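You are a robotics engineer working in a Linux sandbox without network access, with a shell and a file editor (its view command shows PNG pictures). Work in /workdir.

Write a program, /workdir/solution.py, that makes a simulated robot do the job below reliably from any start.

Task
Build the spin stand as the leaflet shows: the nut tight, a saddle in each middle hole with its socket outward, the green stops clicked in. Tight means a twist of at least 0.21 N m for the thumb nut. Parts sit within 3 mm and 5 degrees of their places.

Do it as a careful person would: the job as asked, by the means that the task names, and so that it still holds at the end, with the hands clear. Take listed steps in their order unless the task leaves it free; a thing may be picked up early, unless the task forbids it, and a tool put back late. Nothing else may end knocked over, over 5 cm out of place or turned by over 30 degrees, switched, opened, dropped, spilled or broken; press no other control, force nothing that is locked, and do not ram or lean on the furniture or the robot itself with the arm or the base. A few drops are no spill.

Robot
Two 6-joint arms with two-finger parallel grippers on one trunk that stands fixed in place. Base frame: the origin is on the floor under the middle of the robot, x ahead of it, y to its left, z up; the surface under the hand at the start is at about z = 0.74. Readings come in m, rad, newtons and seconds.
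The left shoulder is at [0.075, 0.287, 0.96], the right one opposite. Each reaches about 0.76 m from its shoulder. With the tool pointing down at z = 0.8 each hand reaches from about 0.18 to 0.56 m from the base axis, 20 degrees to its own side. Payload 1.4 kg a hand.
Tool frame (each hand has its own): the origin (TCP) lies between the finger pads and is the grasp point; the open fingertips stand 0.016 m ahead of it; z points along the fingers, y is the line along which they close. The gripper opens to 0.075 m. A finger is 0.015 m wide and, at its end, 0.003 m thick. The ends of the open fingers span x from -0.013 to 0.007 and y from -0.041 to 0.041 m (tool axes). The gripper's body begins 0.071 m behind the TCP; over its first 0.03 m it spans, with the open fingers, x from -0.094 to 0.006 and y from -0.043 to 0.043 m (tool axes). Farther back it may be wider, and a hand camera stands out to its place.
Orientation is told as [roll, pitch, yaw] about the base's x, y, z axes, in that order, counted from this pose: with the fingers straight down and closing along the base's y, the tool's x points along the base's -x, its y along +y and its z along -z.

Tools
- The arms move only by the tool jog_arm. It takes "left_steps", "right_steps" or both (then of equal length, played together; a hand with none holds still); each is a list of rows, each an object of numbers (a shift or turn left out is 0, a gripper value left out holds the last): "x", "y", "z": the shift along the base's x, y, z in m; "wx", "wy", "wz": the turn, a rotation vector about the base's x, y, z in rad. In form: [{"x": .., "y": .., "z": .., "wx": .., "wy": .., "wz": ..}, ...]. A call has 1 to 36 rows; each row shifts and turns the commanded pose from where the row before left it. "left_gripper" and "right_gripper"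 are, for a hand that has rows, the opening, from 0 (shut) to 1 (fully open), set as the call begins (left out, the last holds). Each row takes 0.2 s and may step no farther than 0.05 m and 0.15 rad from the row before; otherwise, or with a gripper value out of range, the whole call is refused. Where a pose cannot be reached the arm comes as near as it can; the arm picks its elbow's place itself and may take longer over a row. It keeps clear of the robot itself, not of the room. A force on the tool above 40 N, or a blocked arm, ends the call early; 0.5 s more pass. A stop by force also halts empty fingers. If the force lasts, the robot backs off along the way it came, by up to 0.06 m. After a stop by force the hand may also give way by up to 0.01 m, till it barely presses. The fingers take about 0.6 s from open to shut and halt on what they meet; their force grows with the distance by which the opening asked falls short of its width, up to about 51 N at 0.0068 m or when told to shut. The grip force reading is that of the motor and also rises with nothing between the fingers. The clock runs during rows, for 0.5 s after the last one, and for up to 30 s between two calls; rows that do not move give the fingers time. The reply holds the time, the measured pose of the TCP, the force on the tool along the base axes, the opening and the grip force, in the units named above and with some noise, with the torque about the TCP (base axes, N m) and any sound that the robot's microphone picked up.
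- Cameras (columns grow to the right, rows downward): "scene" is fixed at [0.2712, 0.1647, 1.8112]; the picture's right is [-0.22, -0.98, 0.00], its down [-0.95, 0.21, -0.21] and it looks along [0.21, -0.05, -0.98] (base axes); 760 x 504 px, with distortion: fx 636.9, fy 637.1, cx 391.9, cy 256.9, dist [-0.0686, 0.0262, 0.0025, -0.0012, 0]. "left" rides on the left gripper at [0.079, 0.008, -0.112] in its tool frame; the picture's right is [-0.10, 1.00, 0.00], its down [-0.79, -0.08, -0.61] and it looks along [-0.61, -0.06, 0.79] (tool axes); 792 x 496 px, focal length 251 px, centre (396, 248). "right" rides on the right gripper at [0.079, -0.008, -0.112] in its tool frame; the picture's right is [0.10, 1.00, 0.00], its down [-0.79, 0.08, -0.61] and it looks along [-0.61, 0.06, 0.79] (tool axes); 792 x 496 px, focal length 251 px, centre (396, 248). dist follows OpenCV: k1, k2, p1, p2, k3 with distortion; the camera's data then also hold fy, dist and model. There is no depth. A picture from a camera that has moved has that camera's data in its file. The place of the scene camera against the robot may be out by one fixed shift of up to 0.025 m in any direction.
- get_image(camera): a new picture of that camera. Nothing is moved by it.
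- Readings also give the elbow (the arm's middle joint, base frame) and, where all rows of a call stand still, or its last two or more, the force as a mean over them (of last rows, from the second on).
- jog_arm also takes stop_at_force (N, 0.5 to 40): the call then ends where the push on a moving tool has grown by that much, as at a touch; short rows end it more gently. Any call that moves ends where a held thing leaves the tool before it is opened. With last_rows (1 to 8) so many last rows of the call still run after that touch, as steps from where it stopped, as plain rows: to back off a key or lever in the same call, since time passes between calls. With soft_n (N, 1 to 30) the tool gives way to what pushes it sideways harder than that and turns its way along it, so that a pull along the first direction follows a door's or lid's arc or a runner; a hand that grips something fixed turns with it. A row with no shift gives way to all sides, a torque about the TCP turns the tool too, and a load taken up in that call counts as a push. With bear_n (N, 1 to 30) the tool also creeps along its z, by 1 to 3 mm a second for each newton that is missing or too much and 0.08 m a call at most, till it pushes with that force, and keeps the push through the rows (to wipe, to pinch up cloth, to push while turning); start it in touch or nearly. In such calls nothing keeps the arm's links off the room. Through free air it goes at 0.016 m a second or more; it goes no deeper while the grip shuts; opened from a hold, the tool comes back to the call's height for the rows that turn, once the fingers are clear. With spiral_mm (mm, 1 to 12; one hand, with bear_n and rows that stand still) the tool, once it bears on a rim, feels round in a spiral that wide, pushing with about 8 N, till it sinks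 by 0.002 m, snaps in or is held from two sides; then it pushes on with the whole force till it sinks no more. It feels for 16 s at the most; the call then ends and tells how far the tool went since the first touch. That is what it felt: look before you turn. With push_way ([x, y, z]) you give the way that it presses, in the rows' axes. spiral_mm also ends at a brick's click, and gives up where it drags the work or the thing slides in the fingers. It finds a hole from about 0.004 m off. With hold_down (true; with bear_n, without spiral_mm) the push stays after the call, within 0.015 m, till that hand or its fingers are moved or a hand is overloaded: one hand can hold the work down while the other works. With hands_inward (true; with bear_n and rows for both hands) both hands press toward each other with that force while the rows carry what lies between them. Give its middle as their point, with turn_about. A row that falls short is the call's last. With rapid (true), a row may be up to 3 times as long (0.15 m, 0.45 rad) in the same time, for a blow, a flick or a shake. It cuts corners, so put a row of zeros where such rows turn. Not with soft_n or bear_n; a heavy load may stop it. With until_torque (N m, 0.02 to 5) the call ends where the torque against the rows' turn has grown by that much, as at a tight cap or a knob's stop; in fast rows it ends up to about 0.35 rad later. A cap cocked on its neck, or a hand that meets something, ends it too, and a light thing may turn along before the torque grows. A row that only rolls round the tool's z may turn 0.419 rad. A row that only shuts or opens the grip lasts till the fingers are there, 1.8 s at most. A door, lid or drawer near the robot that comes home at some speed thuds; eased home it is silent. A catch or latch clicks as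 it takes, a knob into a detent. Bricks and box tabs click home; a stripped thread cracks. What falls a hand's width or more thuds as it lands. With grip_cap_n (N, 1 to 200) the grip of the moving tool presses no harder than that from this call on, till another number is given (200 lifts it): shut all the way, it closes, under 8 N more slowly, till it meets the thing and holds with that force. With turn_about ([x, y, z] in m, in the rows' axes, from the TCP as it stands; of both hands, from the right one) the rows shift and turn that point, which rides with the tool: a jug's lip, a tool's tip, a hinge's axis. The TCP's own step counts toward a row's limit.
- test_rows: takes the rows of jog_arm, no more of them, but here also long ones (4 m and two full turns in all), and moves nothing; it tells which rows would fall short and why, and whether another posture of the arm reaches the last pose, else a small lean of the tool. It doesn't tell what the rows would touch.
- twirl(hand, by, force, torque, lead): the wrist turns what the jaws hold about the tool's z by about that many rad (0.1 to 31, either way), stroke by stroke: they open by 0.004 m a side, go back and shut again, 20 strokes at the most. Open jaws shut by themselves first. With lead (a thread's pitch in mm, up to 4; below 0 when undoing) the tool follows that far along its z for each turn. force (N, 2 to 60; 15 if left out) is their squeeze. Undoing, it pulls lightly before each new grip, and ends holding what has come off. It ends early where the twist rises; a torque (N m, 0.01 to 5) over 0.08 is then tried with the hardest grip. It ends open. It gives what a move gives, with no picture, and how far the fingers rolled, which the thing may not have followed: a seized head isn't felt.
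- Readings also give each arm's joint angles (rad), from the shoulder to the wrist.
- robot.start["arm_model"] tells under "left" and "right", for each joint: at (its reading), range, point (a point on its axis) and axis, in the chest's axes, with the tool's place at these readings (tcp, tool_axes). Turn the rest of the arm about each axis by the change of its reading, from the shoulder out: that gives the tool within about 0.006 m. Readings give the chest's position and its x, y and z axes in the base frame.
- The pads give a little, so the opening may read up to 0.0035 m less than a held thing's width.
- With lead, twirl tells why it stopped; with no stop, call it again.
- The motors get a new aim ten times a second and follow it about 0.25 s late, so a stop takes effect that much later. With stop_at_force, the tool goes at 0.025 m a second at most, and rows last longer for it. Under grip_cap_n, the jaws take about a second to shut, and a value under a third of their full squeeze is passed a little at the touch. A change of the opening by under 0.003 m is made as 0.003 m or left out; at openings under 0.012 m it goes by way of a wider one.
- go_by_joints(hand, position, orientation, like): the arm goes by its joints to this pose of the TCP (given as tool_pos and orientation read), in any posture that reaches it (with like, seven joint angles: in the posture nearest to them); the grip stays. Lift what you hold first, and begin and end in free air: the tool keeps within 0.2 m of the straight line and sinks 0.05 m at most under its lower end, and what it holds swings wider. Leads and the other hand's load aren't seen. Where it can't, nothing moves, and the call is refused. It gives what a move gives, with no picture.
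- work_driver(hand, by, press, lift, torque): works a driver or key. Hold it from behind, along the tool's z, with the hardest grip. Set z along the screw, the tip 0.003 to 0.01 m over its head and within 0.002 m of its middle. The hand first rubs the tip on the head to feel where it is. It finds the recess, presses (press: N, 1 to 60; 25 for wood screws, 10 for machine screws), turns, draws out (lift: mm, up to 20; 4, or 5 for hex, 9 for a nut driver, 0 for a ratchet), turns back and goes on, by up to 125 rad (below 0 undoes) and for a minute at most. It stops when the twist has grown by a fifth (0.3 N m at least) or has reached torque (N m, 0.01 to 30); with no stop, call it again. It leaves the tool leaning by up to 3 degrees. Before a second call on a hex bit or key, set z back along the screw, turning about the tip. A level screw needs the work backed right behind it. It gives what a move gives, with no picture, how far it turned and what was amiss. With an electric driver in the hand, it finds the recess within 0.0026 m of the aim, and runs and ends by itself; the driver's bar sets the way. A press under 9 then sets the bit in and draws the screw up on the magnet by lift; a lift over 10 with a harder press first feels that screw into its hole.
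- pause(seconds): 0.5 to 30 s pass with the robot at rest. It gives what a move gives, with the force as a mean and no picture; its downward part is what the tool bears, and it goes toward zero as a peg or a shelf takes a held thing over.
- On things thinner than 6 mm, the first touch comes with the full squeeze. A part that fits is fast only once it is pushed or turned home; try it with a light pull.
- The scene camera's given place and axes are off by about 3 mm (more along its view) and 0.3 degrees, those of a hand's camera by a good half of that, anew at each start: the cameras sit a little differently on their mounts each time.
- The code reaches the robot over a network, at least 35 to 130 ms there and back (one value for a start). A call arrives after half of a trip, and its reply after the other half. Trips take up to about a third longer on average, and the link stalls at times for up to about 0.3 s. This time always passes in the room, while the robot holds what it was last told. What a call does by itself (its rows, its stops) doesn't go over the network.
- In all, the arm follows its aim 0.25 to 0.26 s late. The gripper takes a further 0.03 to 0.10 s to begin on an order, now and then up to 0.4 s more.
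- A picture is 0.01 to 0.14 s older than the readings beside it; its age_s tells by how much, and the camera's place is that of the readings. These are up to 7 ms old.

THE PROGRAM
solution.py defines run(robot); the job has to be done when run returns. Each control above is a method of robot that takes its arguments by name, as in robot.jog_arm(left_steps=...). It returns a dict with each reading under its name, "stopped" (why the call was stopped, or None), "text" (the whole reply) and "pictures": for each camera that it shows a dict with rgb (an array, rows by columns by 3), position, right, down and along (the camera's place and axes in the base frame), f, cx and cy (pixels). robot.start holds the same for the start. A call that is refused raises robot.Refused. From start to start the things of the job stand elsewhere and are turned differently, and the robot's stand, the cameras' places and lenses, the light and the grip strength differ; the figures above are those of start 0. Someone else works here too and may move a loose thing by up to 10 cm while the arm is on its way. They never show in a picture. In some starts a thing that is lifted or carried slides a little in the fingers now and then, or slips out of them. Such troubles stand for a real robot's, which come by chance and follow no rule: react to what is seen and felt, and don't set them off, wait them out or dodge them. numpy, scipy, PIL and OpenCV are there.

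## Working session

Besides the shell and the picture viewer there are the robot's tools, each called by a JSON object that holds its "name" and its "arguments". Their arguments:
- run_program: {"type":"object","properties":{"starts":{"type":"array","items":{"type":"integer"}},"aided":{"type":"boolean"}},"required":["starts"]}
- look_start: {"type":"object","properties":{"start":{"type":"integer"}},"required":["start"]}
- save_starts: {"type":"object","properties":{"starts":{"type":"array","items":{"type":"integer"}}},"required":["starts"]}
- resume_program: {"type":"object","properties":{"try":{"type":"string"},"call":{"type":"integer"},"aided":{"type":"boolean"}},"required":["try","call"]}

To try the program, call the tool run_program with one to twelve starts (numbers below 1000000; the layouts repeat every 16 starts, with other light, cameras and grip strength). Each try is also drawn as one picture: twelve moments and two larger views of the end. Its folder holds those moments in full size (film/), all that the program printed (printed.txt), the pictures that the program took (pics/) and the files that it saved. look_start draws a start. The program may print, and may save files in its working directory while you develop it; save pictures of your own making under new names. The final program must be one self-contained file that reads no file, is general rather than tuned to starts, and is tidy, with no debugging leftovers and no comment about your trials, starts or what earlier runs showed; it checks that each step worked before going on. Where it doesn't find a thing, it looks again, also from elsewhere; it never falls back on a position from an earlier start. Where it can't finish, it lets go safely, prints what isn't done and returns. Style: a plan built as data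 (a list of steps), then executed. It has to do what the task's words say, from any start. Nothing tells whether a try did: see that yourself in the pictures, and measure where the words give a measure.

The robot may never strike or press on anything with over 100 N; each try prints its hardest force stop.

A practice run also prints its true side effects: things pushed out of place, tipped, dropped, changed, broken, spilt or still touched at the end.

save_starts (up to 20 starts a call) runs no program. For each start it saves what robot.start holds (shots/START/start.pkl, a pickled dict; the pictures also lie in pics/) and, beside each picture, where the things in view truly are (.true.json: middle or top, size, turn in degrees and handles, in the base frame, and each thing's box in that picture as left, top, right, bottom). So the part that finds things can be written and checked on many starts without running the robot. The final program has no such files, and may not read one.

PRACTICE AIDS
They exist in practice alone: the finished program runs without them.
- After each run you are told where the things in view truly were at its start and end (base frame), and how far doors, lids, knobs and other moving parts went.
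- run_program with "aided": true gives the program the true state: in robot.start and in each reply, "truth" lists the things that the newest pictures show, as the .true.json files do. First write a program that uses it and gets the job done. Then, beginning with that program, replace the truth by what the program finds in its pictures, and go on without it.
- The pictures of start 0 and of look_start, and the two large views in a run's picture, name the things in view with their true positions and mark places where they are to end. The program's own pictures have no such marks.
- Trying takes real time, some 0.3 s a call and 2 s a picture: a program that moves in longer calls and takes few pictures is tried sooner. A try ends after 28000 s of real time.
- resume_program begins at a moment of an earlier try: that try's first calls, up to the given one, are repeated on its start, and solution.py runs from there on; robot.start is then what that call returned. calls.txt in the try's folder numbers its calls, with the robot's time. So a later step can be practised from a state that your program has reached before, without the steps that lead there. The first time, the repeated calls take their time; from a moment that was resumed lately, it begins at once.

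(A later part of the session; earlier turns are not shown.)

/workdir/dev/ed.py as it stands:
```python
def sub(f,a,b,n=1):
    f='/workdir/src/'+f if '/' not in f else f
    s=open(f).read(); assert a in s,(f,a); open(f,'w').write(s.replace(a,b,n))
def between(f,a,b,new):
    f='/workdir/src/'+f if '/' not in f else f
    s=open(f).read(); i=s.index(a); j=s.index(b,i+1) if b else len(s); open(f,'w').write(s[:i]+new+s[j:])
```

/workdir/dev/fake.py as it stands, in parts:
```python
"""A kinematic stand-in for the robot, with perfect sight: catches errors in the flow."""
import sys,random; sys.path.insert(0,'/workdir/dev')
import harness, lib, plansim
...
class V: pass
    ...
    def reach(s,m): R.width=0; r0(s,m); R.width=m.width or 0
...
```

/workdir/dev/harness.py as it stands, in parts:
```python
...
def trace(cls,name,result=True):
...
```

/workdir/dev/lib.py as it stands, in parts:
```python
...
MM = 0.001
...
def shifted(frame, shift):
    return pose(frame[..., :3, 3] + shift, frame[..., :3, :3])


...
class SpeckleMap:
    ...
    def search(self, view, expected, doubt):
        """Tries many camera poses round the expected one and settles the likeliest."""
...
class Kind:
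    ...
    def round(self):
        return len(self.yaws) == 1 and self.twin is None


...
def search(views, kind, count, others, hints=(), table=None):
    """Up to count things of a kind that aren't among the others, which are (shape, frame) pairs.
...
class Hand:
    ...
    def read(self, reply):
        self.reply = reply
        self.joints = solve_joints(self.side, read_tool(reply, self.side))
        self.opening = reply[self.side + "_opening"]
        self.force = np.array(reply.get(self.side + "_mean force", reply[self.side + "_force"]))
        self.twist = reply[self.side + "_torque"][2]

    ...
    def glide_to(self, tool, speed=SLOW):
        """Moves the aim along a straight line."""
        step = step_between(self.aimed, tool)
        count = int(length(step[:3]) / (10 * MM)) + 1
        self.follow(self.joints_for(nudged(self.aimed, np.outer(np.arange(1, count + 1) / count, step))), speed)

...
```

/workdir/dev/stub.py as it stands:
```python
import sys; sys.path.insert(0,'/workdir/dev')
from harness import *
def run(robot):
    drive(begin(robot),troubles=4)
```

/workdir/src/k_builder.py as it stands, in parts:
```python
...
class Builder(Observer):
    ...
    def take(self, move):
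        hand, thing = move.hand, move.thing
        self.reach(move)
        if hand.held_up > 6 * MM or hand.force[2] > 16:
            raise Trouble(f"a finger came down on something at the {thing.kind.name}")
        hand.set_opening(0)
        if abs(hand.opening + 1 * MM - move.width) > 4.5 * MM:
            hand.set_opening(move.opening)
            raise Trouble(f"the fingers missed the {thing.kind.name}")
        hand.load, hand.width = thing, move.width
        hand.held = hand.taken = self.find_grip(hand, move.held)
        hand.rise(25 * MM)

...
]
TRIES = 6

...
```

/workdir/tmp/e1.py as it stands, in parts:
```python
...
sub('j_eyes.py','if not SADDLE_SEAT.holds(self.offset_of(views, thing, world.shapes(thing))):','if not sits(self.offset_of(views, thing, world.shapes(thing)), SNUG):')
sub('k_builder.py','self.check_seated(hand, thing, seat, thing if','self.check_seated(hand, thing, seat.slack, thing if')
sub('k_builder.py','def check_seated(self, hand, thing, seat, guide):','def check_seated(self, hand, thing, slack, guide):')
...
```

```bash
cd /workdir && cat dev/sh.sh; grep -n "drag" runs/029_start45/trace.txt runs/029_start39/trace.txt runs/029_start37/trace.txt | grep -v "drag\.\(press\|rise\)" | cut -c1-120; dev/sh.sh 029_start45 225 290 | cut -c1-170 | head -120
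```

```text
#!/bin/bash
# sh.sh RUN FIRST LAST : a compact trace between two call numbers
awk -v a=$2 -v b=$3 '($1+0)>=a && ($1+0)<=b' /workdir/runs/$1/trace.txt | awk '/fit refit_carrier/{c++; if(c%2==1 && $0!~/ base /)next} /fit fit_held/{n++; if(n%2==0 && !full)next} {print}' full=$4 | sed -e 's/  */ /g' -e 's/ vs model.*//' -e 's/look \(left\|right\) hits/lk/' -e 's/fit fit_held/H/' -e 's/fit refit_carrier/C/' -e 's/fit fit_lying/L/' -e 's/\[ /[/g' -e 's/ Tz[-0-9.]*//' -e 's/align.sink_to/sink/' -e 's/glide_to.follow/glide/' | cut -c1-150
runs/029_start45/trace.txt:634: 264   drag silver arm@[683 269   0]
runs/029_start45/trace.txt:646: 269   drag silver arm@[689 266   0]
runs/029_start39/trace.txt:452: 183   drag silver arm@[671 262   0]
runs/029_start39/trace.txt:580: 246   drag silver arm@[671 416   1]
runs/029_start37/trace.txt:490: 199   drag black arm@[714 -73   0]
runs/029_start37/trace.txt:528: 222   drag black arm@[ 716 -256    0]
 225 lk 49/52 sd0.62 tool [280.7 -337.3 168.9] y-19 l0 r-8
 225 go right [460.0 -360.0 160.0] y-6 l23 r11 0.075
 226 travel.follow r rows7 trail[-2.4 -1.8 -0.7] F[-5.2 2.6 0.6] open75.1
 227 lk 35/41 sd0.61 tool [456.6 -361.2 159.1] y-6 l23 r10
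 227 go right [470.0 -140.0 160.0] y-11 l26 r-6 0.035
 228 travel.follow r rows8 trail[5.0 1.7 0.8] F[-3.9 -1.7 -0.4] open34.9
 229 lk 31/34 sd0.57 tool [475.3 -138.4 161.2] y-10 l26 r-4
 229 go right [380.0 10.0 170.0] y52 l20 r0 0.075
 230 travel.follow r rows10 trail[1.5 -1.1 0.5] F[1.8 0.9 1.3] open75.1
 231 lk 30/34 sd0.54 tool [382.9 7.3 170.3] y49 l20 r-2
 232 travel.follow r rows17 trail[0.2 -1.2 -1.8] F[2.3 -3.1 1.3] open75.1
 232 -> .
 232 review_stand .
 232 search base 1 base@[461 162 -1] q0.65
 232 search base 1 base@[461 162 -1] q0.65
 232 search leaflet 1 leaflet@[735 216 3] q0.70
 232 search red hub 1 red hub@[319 158 0] q0.71
 232 search silver arm 1 silver arm@[683 269 0] q0.74
 232 search black arm 1 black arm@[630 -7 12] q0.83
 232 search saddle 4 saddle@[529 525 0] q0.87 saddle@[510 422 -1] q0.87 saddle@[413 358 0] q0.83 saddle@[353 438 0] q0.79
 232 search green stop 4 green stop@[589 89 8] q0.78 green stop@[357 36 8] q0.75 green stop@[399 -163 8] q0.72 green stop@[684 21 8] q0.71
 232 search clamp disc 1 clamp disc@[555 -34 18] q0.71
 232 search thumb nut 1 thumb nut@[297 74 0] q0.80
 232 === state survey3 at call 232 cpu 109
 232 === step 2 making room for the rotor
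 232 make_room
 232 === step 3 the lower bearing ring
 232 === step 4 the ball cage
 232 === step 5 the upper bearing ring
 232 === step 6 the red hub
 232 mount red hub
 232 fetch red hub
 232 take [left red hub@[319 158 0] [318.6 157.3 58.4] y-126 l4 r-0 open70 turn0 c0.1]
 232 reach [left red hub@[319 158 0] [318.6 157.3 58.4] y-126 l4 r-0 open70 turn0 c0.1]
 232 go left [318.6 157.3 138.4] y-126 l4 r-0 0.0696
 233 travel.follow l rows23 trail[-3.3 0.4 1.4] F[-0.6 0.5 1.9] open69.7
 233 align left . [1.0 0.0 9.5] 2
 234 lk 28/35 sd0.57 tool [316.0 157.2 140.0] y-126 l4 r0
 234 L red hub q0.75 n283 d[0.2 -0.2 0.1]mm [-0.0 -0.0 0.3]deg
 234 L red hub q0.33 n280 d[0.3 -0.2 -0.0]mm [0.0 -0.0 0.5]deg
 235 sink l rows12 trail[0.4 0.1 0.4] F[-0.9 0.3 1.9] open69.7
 236 lk 20/28 sd0.54 tool [320.3 158.1 89.9] y-126 l4 r-0
 236 L red hub q0.73 n348 d[0.0 -0.0 0.2]mm [0.0 0.0 -0.2]deg
 236 L red hub q0.34 n340 d[0.0 -0.0 0.0]mm [0.0 0.0 -2.0]deg
 237 sink l rows9 trail[-0.7 0.7 -1.0] F[1.7 -0.6 0.3] open69.7
 238 lk 20/27 sd0.51 tool [318.9 158.1 85.4] y-127 l4 r0
 238 L red hub q0.69 n356 d[0.1 0.1 0.2]mm [-0.0 0.0 0.1]deg
 238 L red hub q0.36 n351 d[0.1 0.1 0.0]mm [0.0 0.0 -3.2]deg
 239 sink l rows9 trail[0.2 -0.1 -0.5] F[-0.3 0.6 1.6] open69.7
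 240 lk 20/28 sd0.50 tool [319.9 157.3 86.2] y-126 l4 r0
 240 L red hub q0.73 n356 d[0.1 0.2 0.1]mm [0.0 -0.0 -0.2]deg
 240 L red hub q0.35 n348 d[0.0 0.1 -0.0]mm [-0.0 -0.0 0.4]deg
 240 -> [319.0 157.3 86.8] y-126 l4 r-0
 241 glide l rows9 trail[0.6 -0.5 0.1] F[-0.3 0.9 0.8] open69.7
 242 take.set_opening l rows1 trail[0.3 -1.0 -0.2] F[0.9 -0.6 2.9] open54.5
 243 lk 23/31 sd0.46 tool [320.0 157.0 58.9] y-126 l4 r0
 244 glide l rows5 trail[0.7 -1.9 -3.9] F[0.1 0.6 -2.8] open54.5
 244 -> left
 244 set_down left red hub base@[461 162 0] [0.0 0.0 -696.0] y-110 l180 r0 0
 244 go left [461.4 161.8 159.0] y80 l4 r0 0.0545
 246 travel.follow l rows47 trail[0.7 -3.3 -2.3] F[0.5 -0.1 -1.0] open54.5
 246 align left . [4.2 -0.2 58.3] 3
 247 lk 16/19 sd0.73 tool [461.5 156.7 156.1] y78 l4 r1
 247 H red hub q0.70 n390 d[0.1 -0.1 -0.1]mm [-0.1 -0.1 0.6]deg
 247 C base q0.52 n372 d[-0.2 -0.2 0.1]mm [0.1 0.0 -0.0]deg
 248 sink l rows11 trail[-0.5 2.5 1.6] F[1.0 -0.3 0.1] open54.5
 249 lk 14/17 sd0.80 tool [461.1 165.0 151.7] y82 l5 r1
 249 H red hub q0.70 n390 d[0.1 -0.1 -0.0]mm [-0.1 -0.1 0.6]deg
 249 C base q0.52 n392 d[-0.3 -0.4 0.1]mm [0.0 -0.0 -0.0]deg
 250 sink l rows8 trail[0.2 0.0 -0.4] F[-0.4 0.2 -0.2] open54.5
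 251 lk 14/16 sd0.69 tool [461.7 160.7 146.7] y80 l4 r0
 251 H red hub q0.70 n390 d[0.1 -0.1 -0.0]mm [-0.1 -0.1 0.7]deg
 251 C base q0.53 n372 d[-0.1 -0.0 0.1]mm [0.1 0.0 0.0]deg
 252 sink l rows9 trail[0.0 0.6 -1.1] F[-3.1 1.0 -1.1] open54.5
 253 lk 15/17 sd0.67 tool [461.6 161.2 145.9] y79 l4 r1
 253 H red hub q0.69 n390 d[0.1 -0.1 -0.1]mm [-0.1 -0.1 0.6]deg
 253 C base q0.53 n373 d[0.0 -0.0 0.1]mm [0.1 0.0 -0.0]deg
 254 sink l rows9 trail[-0.1 0.2 -0.7] F[-0.1 -0.1 0.0] open54.5
 255 lk 15/17 sd0.65 tool [461.6 160.5 146.3] y79 l4 r1
 255 H red hub q0.71 n392 d[0.1 -0.1 -0.0]mm [-0.2 -0.1 0.7]deg
 255 C base q0.52 n372 d[0.0 0.1 0.0]mm [0.0 0.0 -0.0]deg
 255 -> [461.3 161.2 147.1] y79 l4 r1
 255 slip_on left [461.3 161.2 147.1] y79 l4 r1 red hub base@[461 161 0] [0.0 0.0 -696.0] y-110 l180 r0 0
 256 glide l rows7 trail[-0.9 0.2 1.4] F[0.3 0.5 0.1] open54.5
 257 glide l rows4 trail[-0.5 0.6 0.3] F[-0.5 0.6 0.5] open54.5
 258 glide l rows5 trail[-0.9 0.2 0.9] F[0.9 1.2 0.5] open54.5
 259 glide l rows6 trail[-1.0 0.2 0.5] F[-1.1 0.8 0.4] open54.5
 260 glide l rows3 trail[-0.8 -0.0 1.6] F[1.7 -0.1 3.5] open54.5
 261 lk 14/16 sd0.60 tool [460.9 160.8 103.1] y79 l4 r1
 261 H red hub q0.69 n389 d[-0.2 -0.8 0.2]mm [-0.6 0.3 0.7]deg
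 261 C base q0.56 n368 d[0.0 0.1 -0.0]mm [0.0 0.0 0.0]deg
 261 -> True
 261 let_go left 0.007
 262 let_go.set_opening l rows1 trail[0.3 -0.7 1.1] F[1.0 0.2 2.0] open62.5
 263 glide l rows5 trail[2.1 -1.4 -3.3] F[1.3 0.3 -2.7] open62.5
 263 check_seated left red hub@[461 161 44] red hub red hub@[461 161 44]
 264 lk 15/17 sd0.62 tool [464.1 159.4 126.9] y79 l4 r0
 264 C red hub q0.68 n353 d[-0.7 0.0 0.2]mm [0.1 -0.1 0.1]deg
 264 offset_of . red hub@[461 162 44] .
 264 fit fit_mounted red hub q0.67 n359 d[-0.4 -0.1 0.7]mm [0.3 -0.1 0.1]deg
 264 fit fit_mounted red hub q0.68 n362 d[-0.5 -0.5 -5.7]mm [0.3 -0.1 -0.0]deg
 264 -> [-0.4 -0.1 0.7]mm [0.3 -0.1 0.1]deg
 264 === state m4 at call 264 cpu 112
 264 === step 7 the silver arm
 264 mount silver arm
 264 fetch silver arm
 264 drag silver arm@[683 269 0]
 264 reach [left silver arm@[683 269 0] [670.6 396.0 22.4] y-75 l0 r45 open0 turn0 c0.0]
 264 go left [616.0 381.4 78.9] y-75 l0 r45 0
 265 travel.follow l rows3 trail[4.1 -1.6 -3.6] F[1.1 -0.2 -2.2] open62.5
 266 travel.follow l rows25 trail[-2.9 -4.0 -1.9] F[0.4 -0.1 0.9] open0.0
 266 align left . [1.0 0.0 9.5] 2
 267 lk 10/13 sd0.92 tool [613.2 373.5 76.4] y-75 l0 r43
 267 L silver arm q0.51 n140 d[1.5 -0.1 0.0]mm [-0.0 -0.0 0.3]deg
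 268 sink l rows16 trail[1.2 3.1 1.6] F[-6.6 -0.3 3.2] open0.0
 269 lk 10/12 sd0.86 tool [667.1 400.6 33.0] y-74 l-1 r46
 269 L silver arm q0.45 n74 d[4.6 -2.6 0.1]mm [0.0 0.0 -1.6]deg
 269 SURPRISE the silver arm lies otherwise
 269 drag silver arm@[689 266 0]
 269 reach [left silver arm@[689 266 0] [680.7 393.7 23.2] y-75 l0 r40 open0 turn0 c0.0]
```

```bash
cd /workdir && dev/sh.sh 029_start45 270 290 | cut -c1-150; echo; dev/sh.sh 029_start39 183 221 | grep -v sink | cut -c1-130
```

```text
 270 travel.follow l rows4 trail[5.1 -0.4 -0.4] F[6.3 1.1 -2.2] open0.0
 270 align left . [1.0 0.0 9.5] 2
 271 lk 10/15 sd0.82 tool [635.8 380.9 83.5] y-77 l-2 r41
 271 L silver arm q0.41 n148 d[1.5 1.4 0.0]mm [-0.0 0.0 1.3]deg
 272 sink l rows17 trail[-5.8 0.0 1.2] F[-5.3 -0.7 2.0] open0.0
 273 lk 10/12 sd0.72 tool [667.7 394.2 33.7] y-72 l1 r38
 273 L silver arm q0.44 n93 d[-0.2 -1.3 -0.0]mm [0.0 -0.0 -0.1]deg
 274 sink l rows10 trail[-0.1 0.9 0.1] F[0.4 -0.8 2.4] open0.0
 275 lk 10/11 sd0.66 tool [674.8 393.8 29.6] y-73 l0 r40
 275 L silver arm q0.46 n95 d[-0.0 -0.3 0.0]mm [0.0 0.0 0.1]deg
 275 -> [674.5 392.1 29.3] y-74 l-0 r40
 276 glide l rows6 trail[0.8 -0.8 0.2] F[-9.5 -0.5 2.3] open0.0
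 277 drag.press l rows9 trail[14.6 -2.1 12.2] F[-8.5 -2.7 5.6] open0.0
 278 lk 11/15 sd0.71 tool [686.5 419.2 23.1] y-76 l2 r41
 278 L silver arm q0.47 n90 d[3.1 -0.9 0.0]mm [-0.0 -0.0 -0.5]deg
 279 drag.press l rows8 trail[15.4 -0.8 13.6] F[-7.5 -3.6 5.8] open0.0
 280 lk 12/18 sd0.75 tool [685.3 461.6 23.0] y-76 l1 r41
 280 L silver arm q0.44 n88 d[3.0 -4.1 0.0]mm [-0.0 0.0 0.4]deg
 281 drag.press l rows8 trail[15.3 -2.3 14.3] F[-8.5 -3.2 7.2] open0.0
 282 lk 13/23 sd0.71 tool [685.4 496.1 22.8] y-76 l2 r41
 282 L silver arm q0.39 n85 d[6.4 -6.0 0.0]mm [-0.0 -0.0 1.6]deg
 283 drag.press l rows9 trail[16.1 -0.2 15.1] F[4.0 -1.0 5.8] open0.0
 284 lk 13/32 sd0.77 tool [685.4 534.3 22.3] y-76 l1 r41
 284 L silver arm q0.39 n73 d[2.5 -6.6 0.0]mm [0.0 -0.0 -0.2]deg
 285 drag.press l rows10 trail[16.9 -1.3 14.4] F[3.6 -1.3 5.6] open0.0
 286 lk 0/33 sd1.17 tool [684.4 565.1 22.1] y-76 l1 r41
 286 L silver arm q0.11 n87 d[2.8 -2.2 -0.0]mm [-0.0 0.0 -0.9]deg
 286 TROUBLE the silver arm is not where it was
 286 === state t4 at call 286 cpu 119

 183 lk 16/19 sd0.63 tool [460.8 59.5 127.3] y70 l-0 r-0
 183 C red hub q0.54 n361 d[-0.3 -0.1 0.5]mm [-0.0 0.0 -0.0]deg
 183 offset_of . red hub@[457 61 44] .
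 183 fit fit_mounted red hub q0.57 n369 d[-0.8 -1.0 2.7]mm [0.0 0.2 1.0]deg
 183 fit fit_mounted red hub q0.56 n371 d[-0.8 -1.3 -3.7]mm [0.0 0.1 1.0]deg
 183 -> [-0.8 -1.0 2.7]mm [0.0 0.2 1.0]deg
 183 === state m4 at call 183 cpu 46
 183 === step 7 the silver arm
 183 mount silver arm
 183 fetch silver arm
 183 drag silver arm@[671 262 0]
 183 reach [left silver arm@[671 262 0] [652.5 399.2 24.9] y120 l-0 r-25 open0 turn0 c0.0]
 183 go left [623.3 382.3 97.4] y120 l-0 r-25 0
 184 travel.follow l rows3 trail[3.4 -2.8 -2.4] F[0.3 0.1 -2.4] open62.6
 185 travel.follow l rows12 trail[-5.3 -3.2 2.8] F[0.3 -0.3 2.4] open0.0
 185 align left . [1.0 0.0 9.5] 2
 186 lk 24/36 sd0.73 tool [618.3 377.5 99.8] y119 l-1 r-24
 186 L silver arm q0.63 n279 d[-0.3 0.4 0.1]mm [0.0 -0.0 -0.1]deg
 188 lk 20/36 sd0.73 tool [656.3 400.8 36.6] y121 l0 r-26
 188 L silver arm q0.66 n367 d[0.4 -0.0 0.3]mm [0.1 -0.0 0.2]deg
 190 lk 20/34 sd0.68 tool [648.8 398.1 30.7] y120 l0 r-25
 190 L silver arm q0.64 n351 d[-0.2 -0.1 0.4]mm [0.1 -0.1 -0.1]deg
 190 -> [649.2 397.6 33.1] y120 l0 r-25
 191 glide l rows4 trail[-0.0 0.5 0.3] F[-8.8 -1.8 2.7] open0.0
 192 drag.press l rows9 trail[13.9 -4.5 10.2] F[-7.3 -4.4 5.9] open0.0
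 193 lk 17/30 sd0.63 tool [654.2 423.1 26.5] y119 l-2 r-25
 193 L silver arm q0.57 n364 d[-0.6 -1.5 0.2]mm [0.1 -0.1 -1.7]deg
 194 drag.press l rows8 trail[15.8 -4.1 10.9] F[-6.7 -5.4 6.7] open0.0
 195 lk 17/26 sd0.55 tool [649.8 465.2 26.6] y119 l-2 r-25
 195 L silver arm q0.53 n363 d[0.4 0.5 0.3]mm [0.1 -0.1 -1.0]deg
 196 drag.press l rows8 trail[15.1 -4.4 11.1] F[-4.1 -3.5 6.5] open0.0
 197 lk 13/27 sd0.55 tool [644.3 502.1 26.5] y120 l-2 r-25
 197 L silver arm q0.65 n360 d[0.7 -2.8 0.6]mm [0.1 -0.0 -0.1]deg
 198 drag.press l rows9 trail[20.7 -3.0 11.7] F[8.1 0.3 5.5] open0.0
 199 lk 13/32 sd0.55 tool [638.1 532.8 26.6] y120 l-3 r-26
 199 L silver arm q0.70 n356 d[3.5 -0.9 0.6]mm [0.1 -0.0 0.1]deg
 200 drag.press l rows11 trail[20.7 -0.1 11.1] F[7.3 0.8 3.6] open0.0
 201 lk 13/32 sd0.56 tool [602.7 548.3 26.6] y120 l-2 r-27
 201 L silver arm q0.41 n331 d[13.7 2.0 0.5]mm [0.1 -0.0 0.7]deg
 202 drag.press l rows7 trail[2.1 -1.1 0.5] F[-5.1 -2.1 3.1] open0.0
 203 glide l rows7 trail[3.5 -0.5 -4.6] F[5.2 1.6 -2.2] open0.0
 204 lk 16/38 sd0.63 tool [580.7 536.3 73.4] y120 l-2 r-27
 204 L silver arm q0.46 n282 d[-0.0 0.1 0.2]mm [0.0 -0.0 0.0]deg
 204 lay_aside [left silver arm@[657 414 1] [648.6 432.6 18.7] y107 l4 r-15 open36 turn0 c2.9]
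 204 take [left silver arm@[657 414 1] [648.6 432.6 18.7] y107 l4 r-15 open36 turn0 c2.9]
 204 reach [left silver arm@[657 414 1] [648.6 432.6 18.7] y107 l4 r-15 open36 turn0 c2.9]
 204 go left [628.6 426.7 96.0] y107 l4 r-15 0.036
 205 travel.follow l rows6 trail[5.6 -1.2 0.8] F[-8.5 -1.5 0.3] open36.0
 205 align left . [1.0 0.0 9.5] 2
 206 lk 20/35 sd0.70 tool [633.3 424.9 96.6] y106 l3 r-16
 206 L silver arm q0.52 n422 d[0.5 -0.4 0.1]mm [-0.0 -0.0 -0.1]deg
 208 lk 18/32 sd0.63 tool [638.0 434.2 35.1] y107 l6 r-13
 208 L silver arm q0.57 n437 d[1.2 -0.4 0.0]mm [0.0 -0.0 0.2]deg
 210 lk 17/32 sd0.60 tool [648.8 432.2 32.7] y107 l4 r-16
 210 L silver arm q0.62 n452 d[-0.2 0.4 -0.0]mm [-0.0 -0.0 -0.0]deg
 212 lk 18/33 sd0.58 tool [644.6 430.9 31.7] y107 l4 r-15
 212 L silver arm q0.61 n455 d[0.1 0.1 -0.1]mm [-0.0 -0.0 0.0]deg
 214 lk 19/34 sd0.54 tool [642.1 429.6 26.4] y107 l4 r-14
 214 L silver arm q0.56 n458 d[-0.6 -0.2 0.1]mm [-0.0 -0.1 -0.1]deg
 216 lk 19/33 sd0.54 tool [642.4 428.7 27.6] y106 l4 r-14
 216 L silver arm q0.57 n462 d[-0.0 0.1 0.2]mm [-0.0 -0.0 0.0]deg
 217 -> [646.0 431.1 33.6] y107 l4 r-15
 218 glide l rows6 trail[2.8 0.0 2.6] F[-10.1 -2.9 1.6] open36.0
 219 take.set_opening l rows1 trail[4.8 -0.7 5.8] F[-6.0 -1.5 2.9] open0.0
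 220 take.set_opening l rows1 trail[2.5 -1.5 2.6] F[0.7 0.4 1.9] open36.0
 220 TROUBLE the fingers missed the silver arm
 220 === state t2 at call 220 cpu 51
 220 === step 0 freeing the hands
 220 free_hands
 221 free_hands.set_opening l rows1 trail[4.9 -1.0 3.5] F[6.7 1.9 3.8] open42.8
```

```bash
cd /workdir && cat > tmp/zs.py <<'EOF'
import re,glob,numpy as np
rows=[]
for f in sorted(glob.glob('/workdir/runs/02[789]_start*/trace.txt')):
    T=open(f).read().split('\n')
    for i,l in enumerate(T):
        if 'take.set_opening' in l and 'glide_to' in T[i-1]:
            g=lambda s,k:[float(x) for x in re.search(k+r'\[([^]]*)\]',s).group(1).split()]
            j=max(k for k in range(i) if ' take [' in T[k])
            name=re.search(r'take \[\w+ ([\w ]+)@',T[j]).group(1); pl=re.search(r'\] \[([^]]*)\] (y\S+ l\S+ r\S+)',T[j])
            rows.append((g(T[i-1],'trail')[2],g(T[i-1],'F')[2],g(l,'trail')[2],g(l,'F')[2],name,pl.group(1),pl.group(2),f.split('/')[3],l.split()[0],'MISS' if 'missed' in T[i+2] else ''))
a=np.array([r[:4] for r in rows]); print(len(a),np.percentile(a,[5,25,50,75,90,97],axis=0).round(1))
for r in sorted(rows)[-22:]: print(*r)
for r in sorted(rows)[:5]: print(*r)
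EOF
python3 tmp/zs.py
```

```text
186 [[-0.7  1.  -1.1  1.5]
 [-0.1  1.7 -0.5  2.1]
 [ 0.6  2.2  0.2  2.8]
 [ 1.1  2.7  0.8  3.7]
 [ 1.8  4.9  1.3  4.7]
 [ 2.5  7.6  2.5  6.1]]
1.7 1.7 1.3 4.4 bearing ring 530.5 -81.2  31.4 y-40 l32 r-0 029_start41 106 
1.7 2.5 1.0 2.6 bearing ring 483.1 -31.9  31.6 y-40 l24 r-0 029_start45 182 
1.7 5.1 0.9 5.0 green stop 575.7  90.3  17.6 y1 l24 r-6 028_start29 33 
1.8 6.1 1.2 4.1 green stop  332.9 -141.2   16.6 y-100 l44 r-10 029_start46 690 
1.9 2.3 1.9 2.8 ball cage 557.3  41.4  32.0 y-30 l24 r-0 028_start18 97 
1.9 6.3 1.5 4.2 green stop  332.9 -141.2   16.6 y-100 l44 r-10 029_start46 742 
2.0 1.0 0.8 2.6 saddle 556.4 306.7  25.1 y47 l12 r-0 029_start33 609 
2.0 2.6 1.8 2.9 saddle 299.2  36.8  20.6 y-89 l-0 r0 029_start33 469 
2.0 22.7 0.0 22.2 black arm  375.0 -452.7   15.4 y-1 l36 r-0 028_start17 381 
2.1 2.3 1.3 3.3 green stop 666.3  -8.2  17.1 y28 l48 r0 029_start33 727 
2.1 7.0 1.3 5.0 green stop 568.5 105.2  17.9 y-61 l16 r10 029_start34 35 
2.2 2.7 0.1 2.7 bearing ring 531.7 -85.5  31.5 y-40 l32 r-0 029_start37 94 
2.3 2.3 1.8 3.0 ball cage 551.6 -65.5  32.1 y30 l24 r-0 029_start39 63 
2.4 2.4 2.4 1.5 ball cage 550.2 -22.6  32.0 y30 l28 r-0 028_start22 72 
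2.4 2.4 2.6 3.9 clamp disc 555.4 -30.3  31.6 y0 l32 r0 028_start18 474 
2.5 0.7 2.1 3.0 silver arm 638.3 449.0  18.9 y111 l4 r-15 029_start39 293 
2.5 4.3 1.9 3.3 green stop  401.9 -134.5   16.6 y-127 l44 r10 029_start41 695 
2.5 7.5 2.8 5.5 black arm  674.7 -272.1   18.6 y-117 l-12 r15 029_start37 246 
2.5 7.7 2.0 4.4 green stop 310.8 -88.9  16.6 y-66 l44 r-10 029_start33 640 
2.6 1.6 5.8 2.9 silver arm 648.6 432.6  18.7 y107 l4 r-15 029_start39 219 MISS
2.8 1.2 4.6 2.9 black arm  668.0 -177.8   29.7 y90 l17 r-20 029_start44 237 
3.1 4.3 3.7 2.6 green stop 664.4 -12.1  16.9 y5 l49 r18 028_start22 690 
-1.8 1.2 -1.5 2.2 clamp disc 600.8 -87.9  30.2 y50 l40 r-0 029_start41 341 
-1.5 0.8 -1.6 1.6 bearing ring 479.5 -35.3  31.4 y-150 l-16 r-0 029_start34 146 
-1.5 2.2 -1.9 2.0 bearing ring 486.6 -31.9  31.9 y-150 l-12 r-0 028_start18 130 
-1.2 2.1 -0.9 1.5 black arm 435.5 493.1  18.3 y59 l12 r-0 029_start33 272 
-1.0 1.3 -0.6 1.7 silver arm 642.2 347.0  29.6 y-90 l4 r20 029_start33 197 
```

```bash
cd /workdir && python3 - <<'EOF'
import sys; sys.path.insert(0,'/workdir/dev')
from ed import *
sub('k_builder.py','''        self.reach(move)
        if hand.held_up > 6 * MM or hand.force[2] > 16:''','''        self.reach(move)
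        if 1.2 * MM < hand.held_up < 4 * MM and hand.force[2] < 4:
            hand.glide_to(shifted(hand.aimed, -hand.held_up * Z))
        if hand.held_up > 6.5 * MM or hand.force[2] > 16:''')
sub('k_builder.py','TRIES = 6','TRIES = 8')
EOF
python3 build.py; cd dev; timeout 300 python3 fake.py 14n; cd ..; rm -rf src_030; cp -r src src_030; sed -i 's/troubles=4/troubles=12/' solution.py dev/stub.py; cat solution.py; df -h /workdir | tail -1; du -sh runs
```

```text
14 calls 647 rows 3795 cpu 31 The spin stand is built. | 
import sys; sys.path.insert(0,'/workdir/dev')
from harness import *
def run(robot):
    drive(begin(robot),troubles=12)
/dev/vda        252G  5.1G   77G   7% /
3.1G	runs
```

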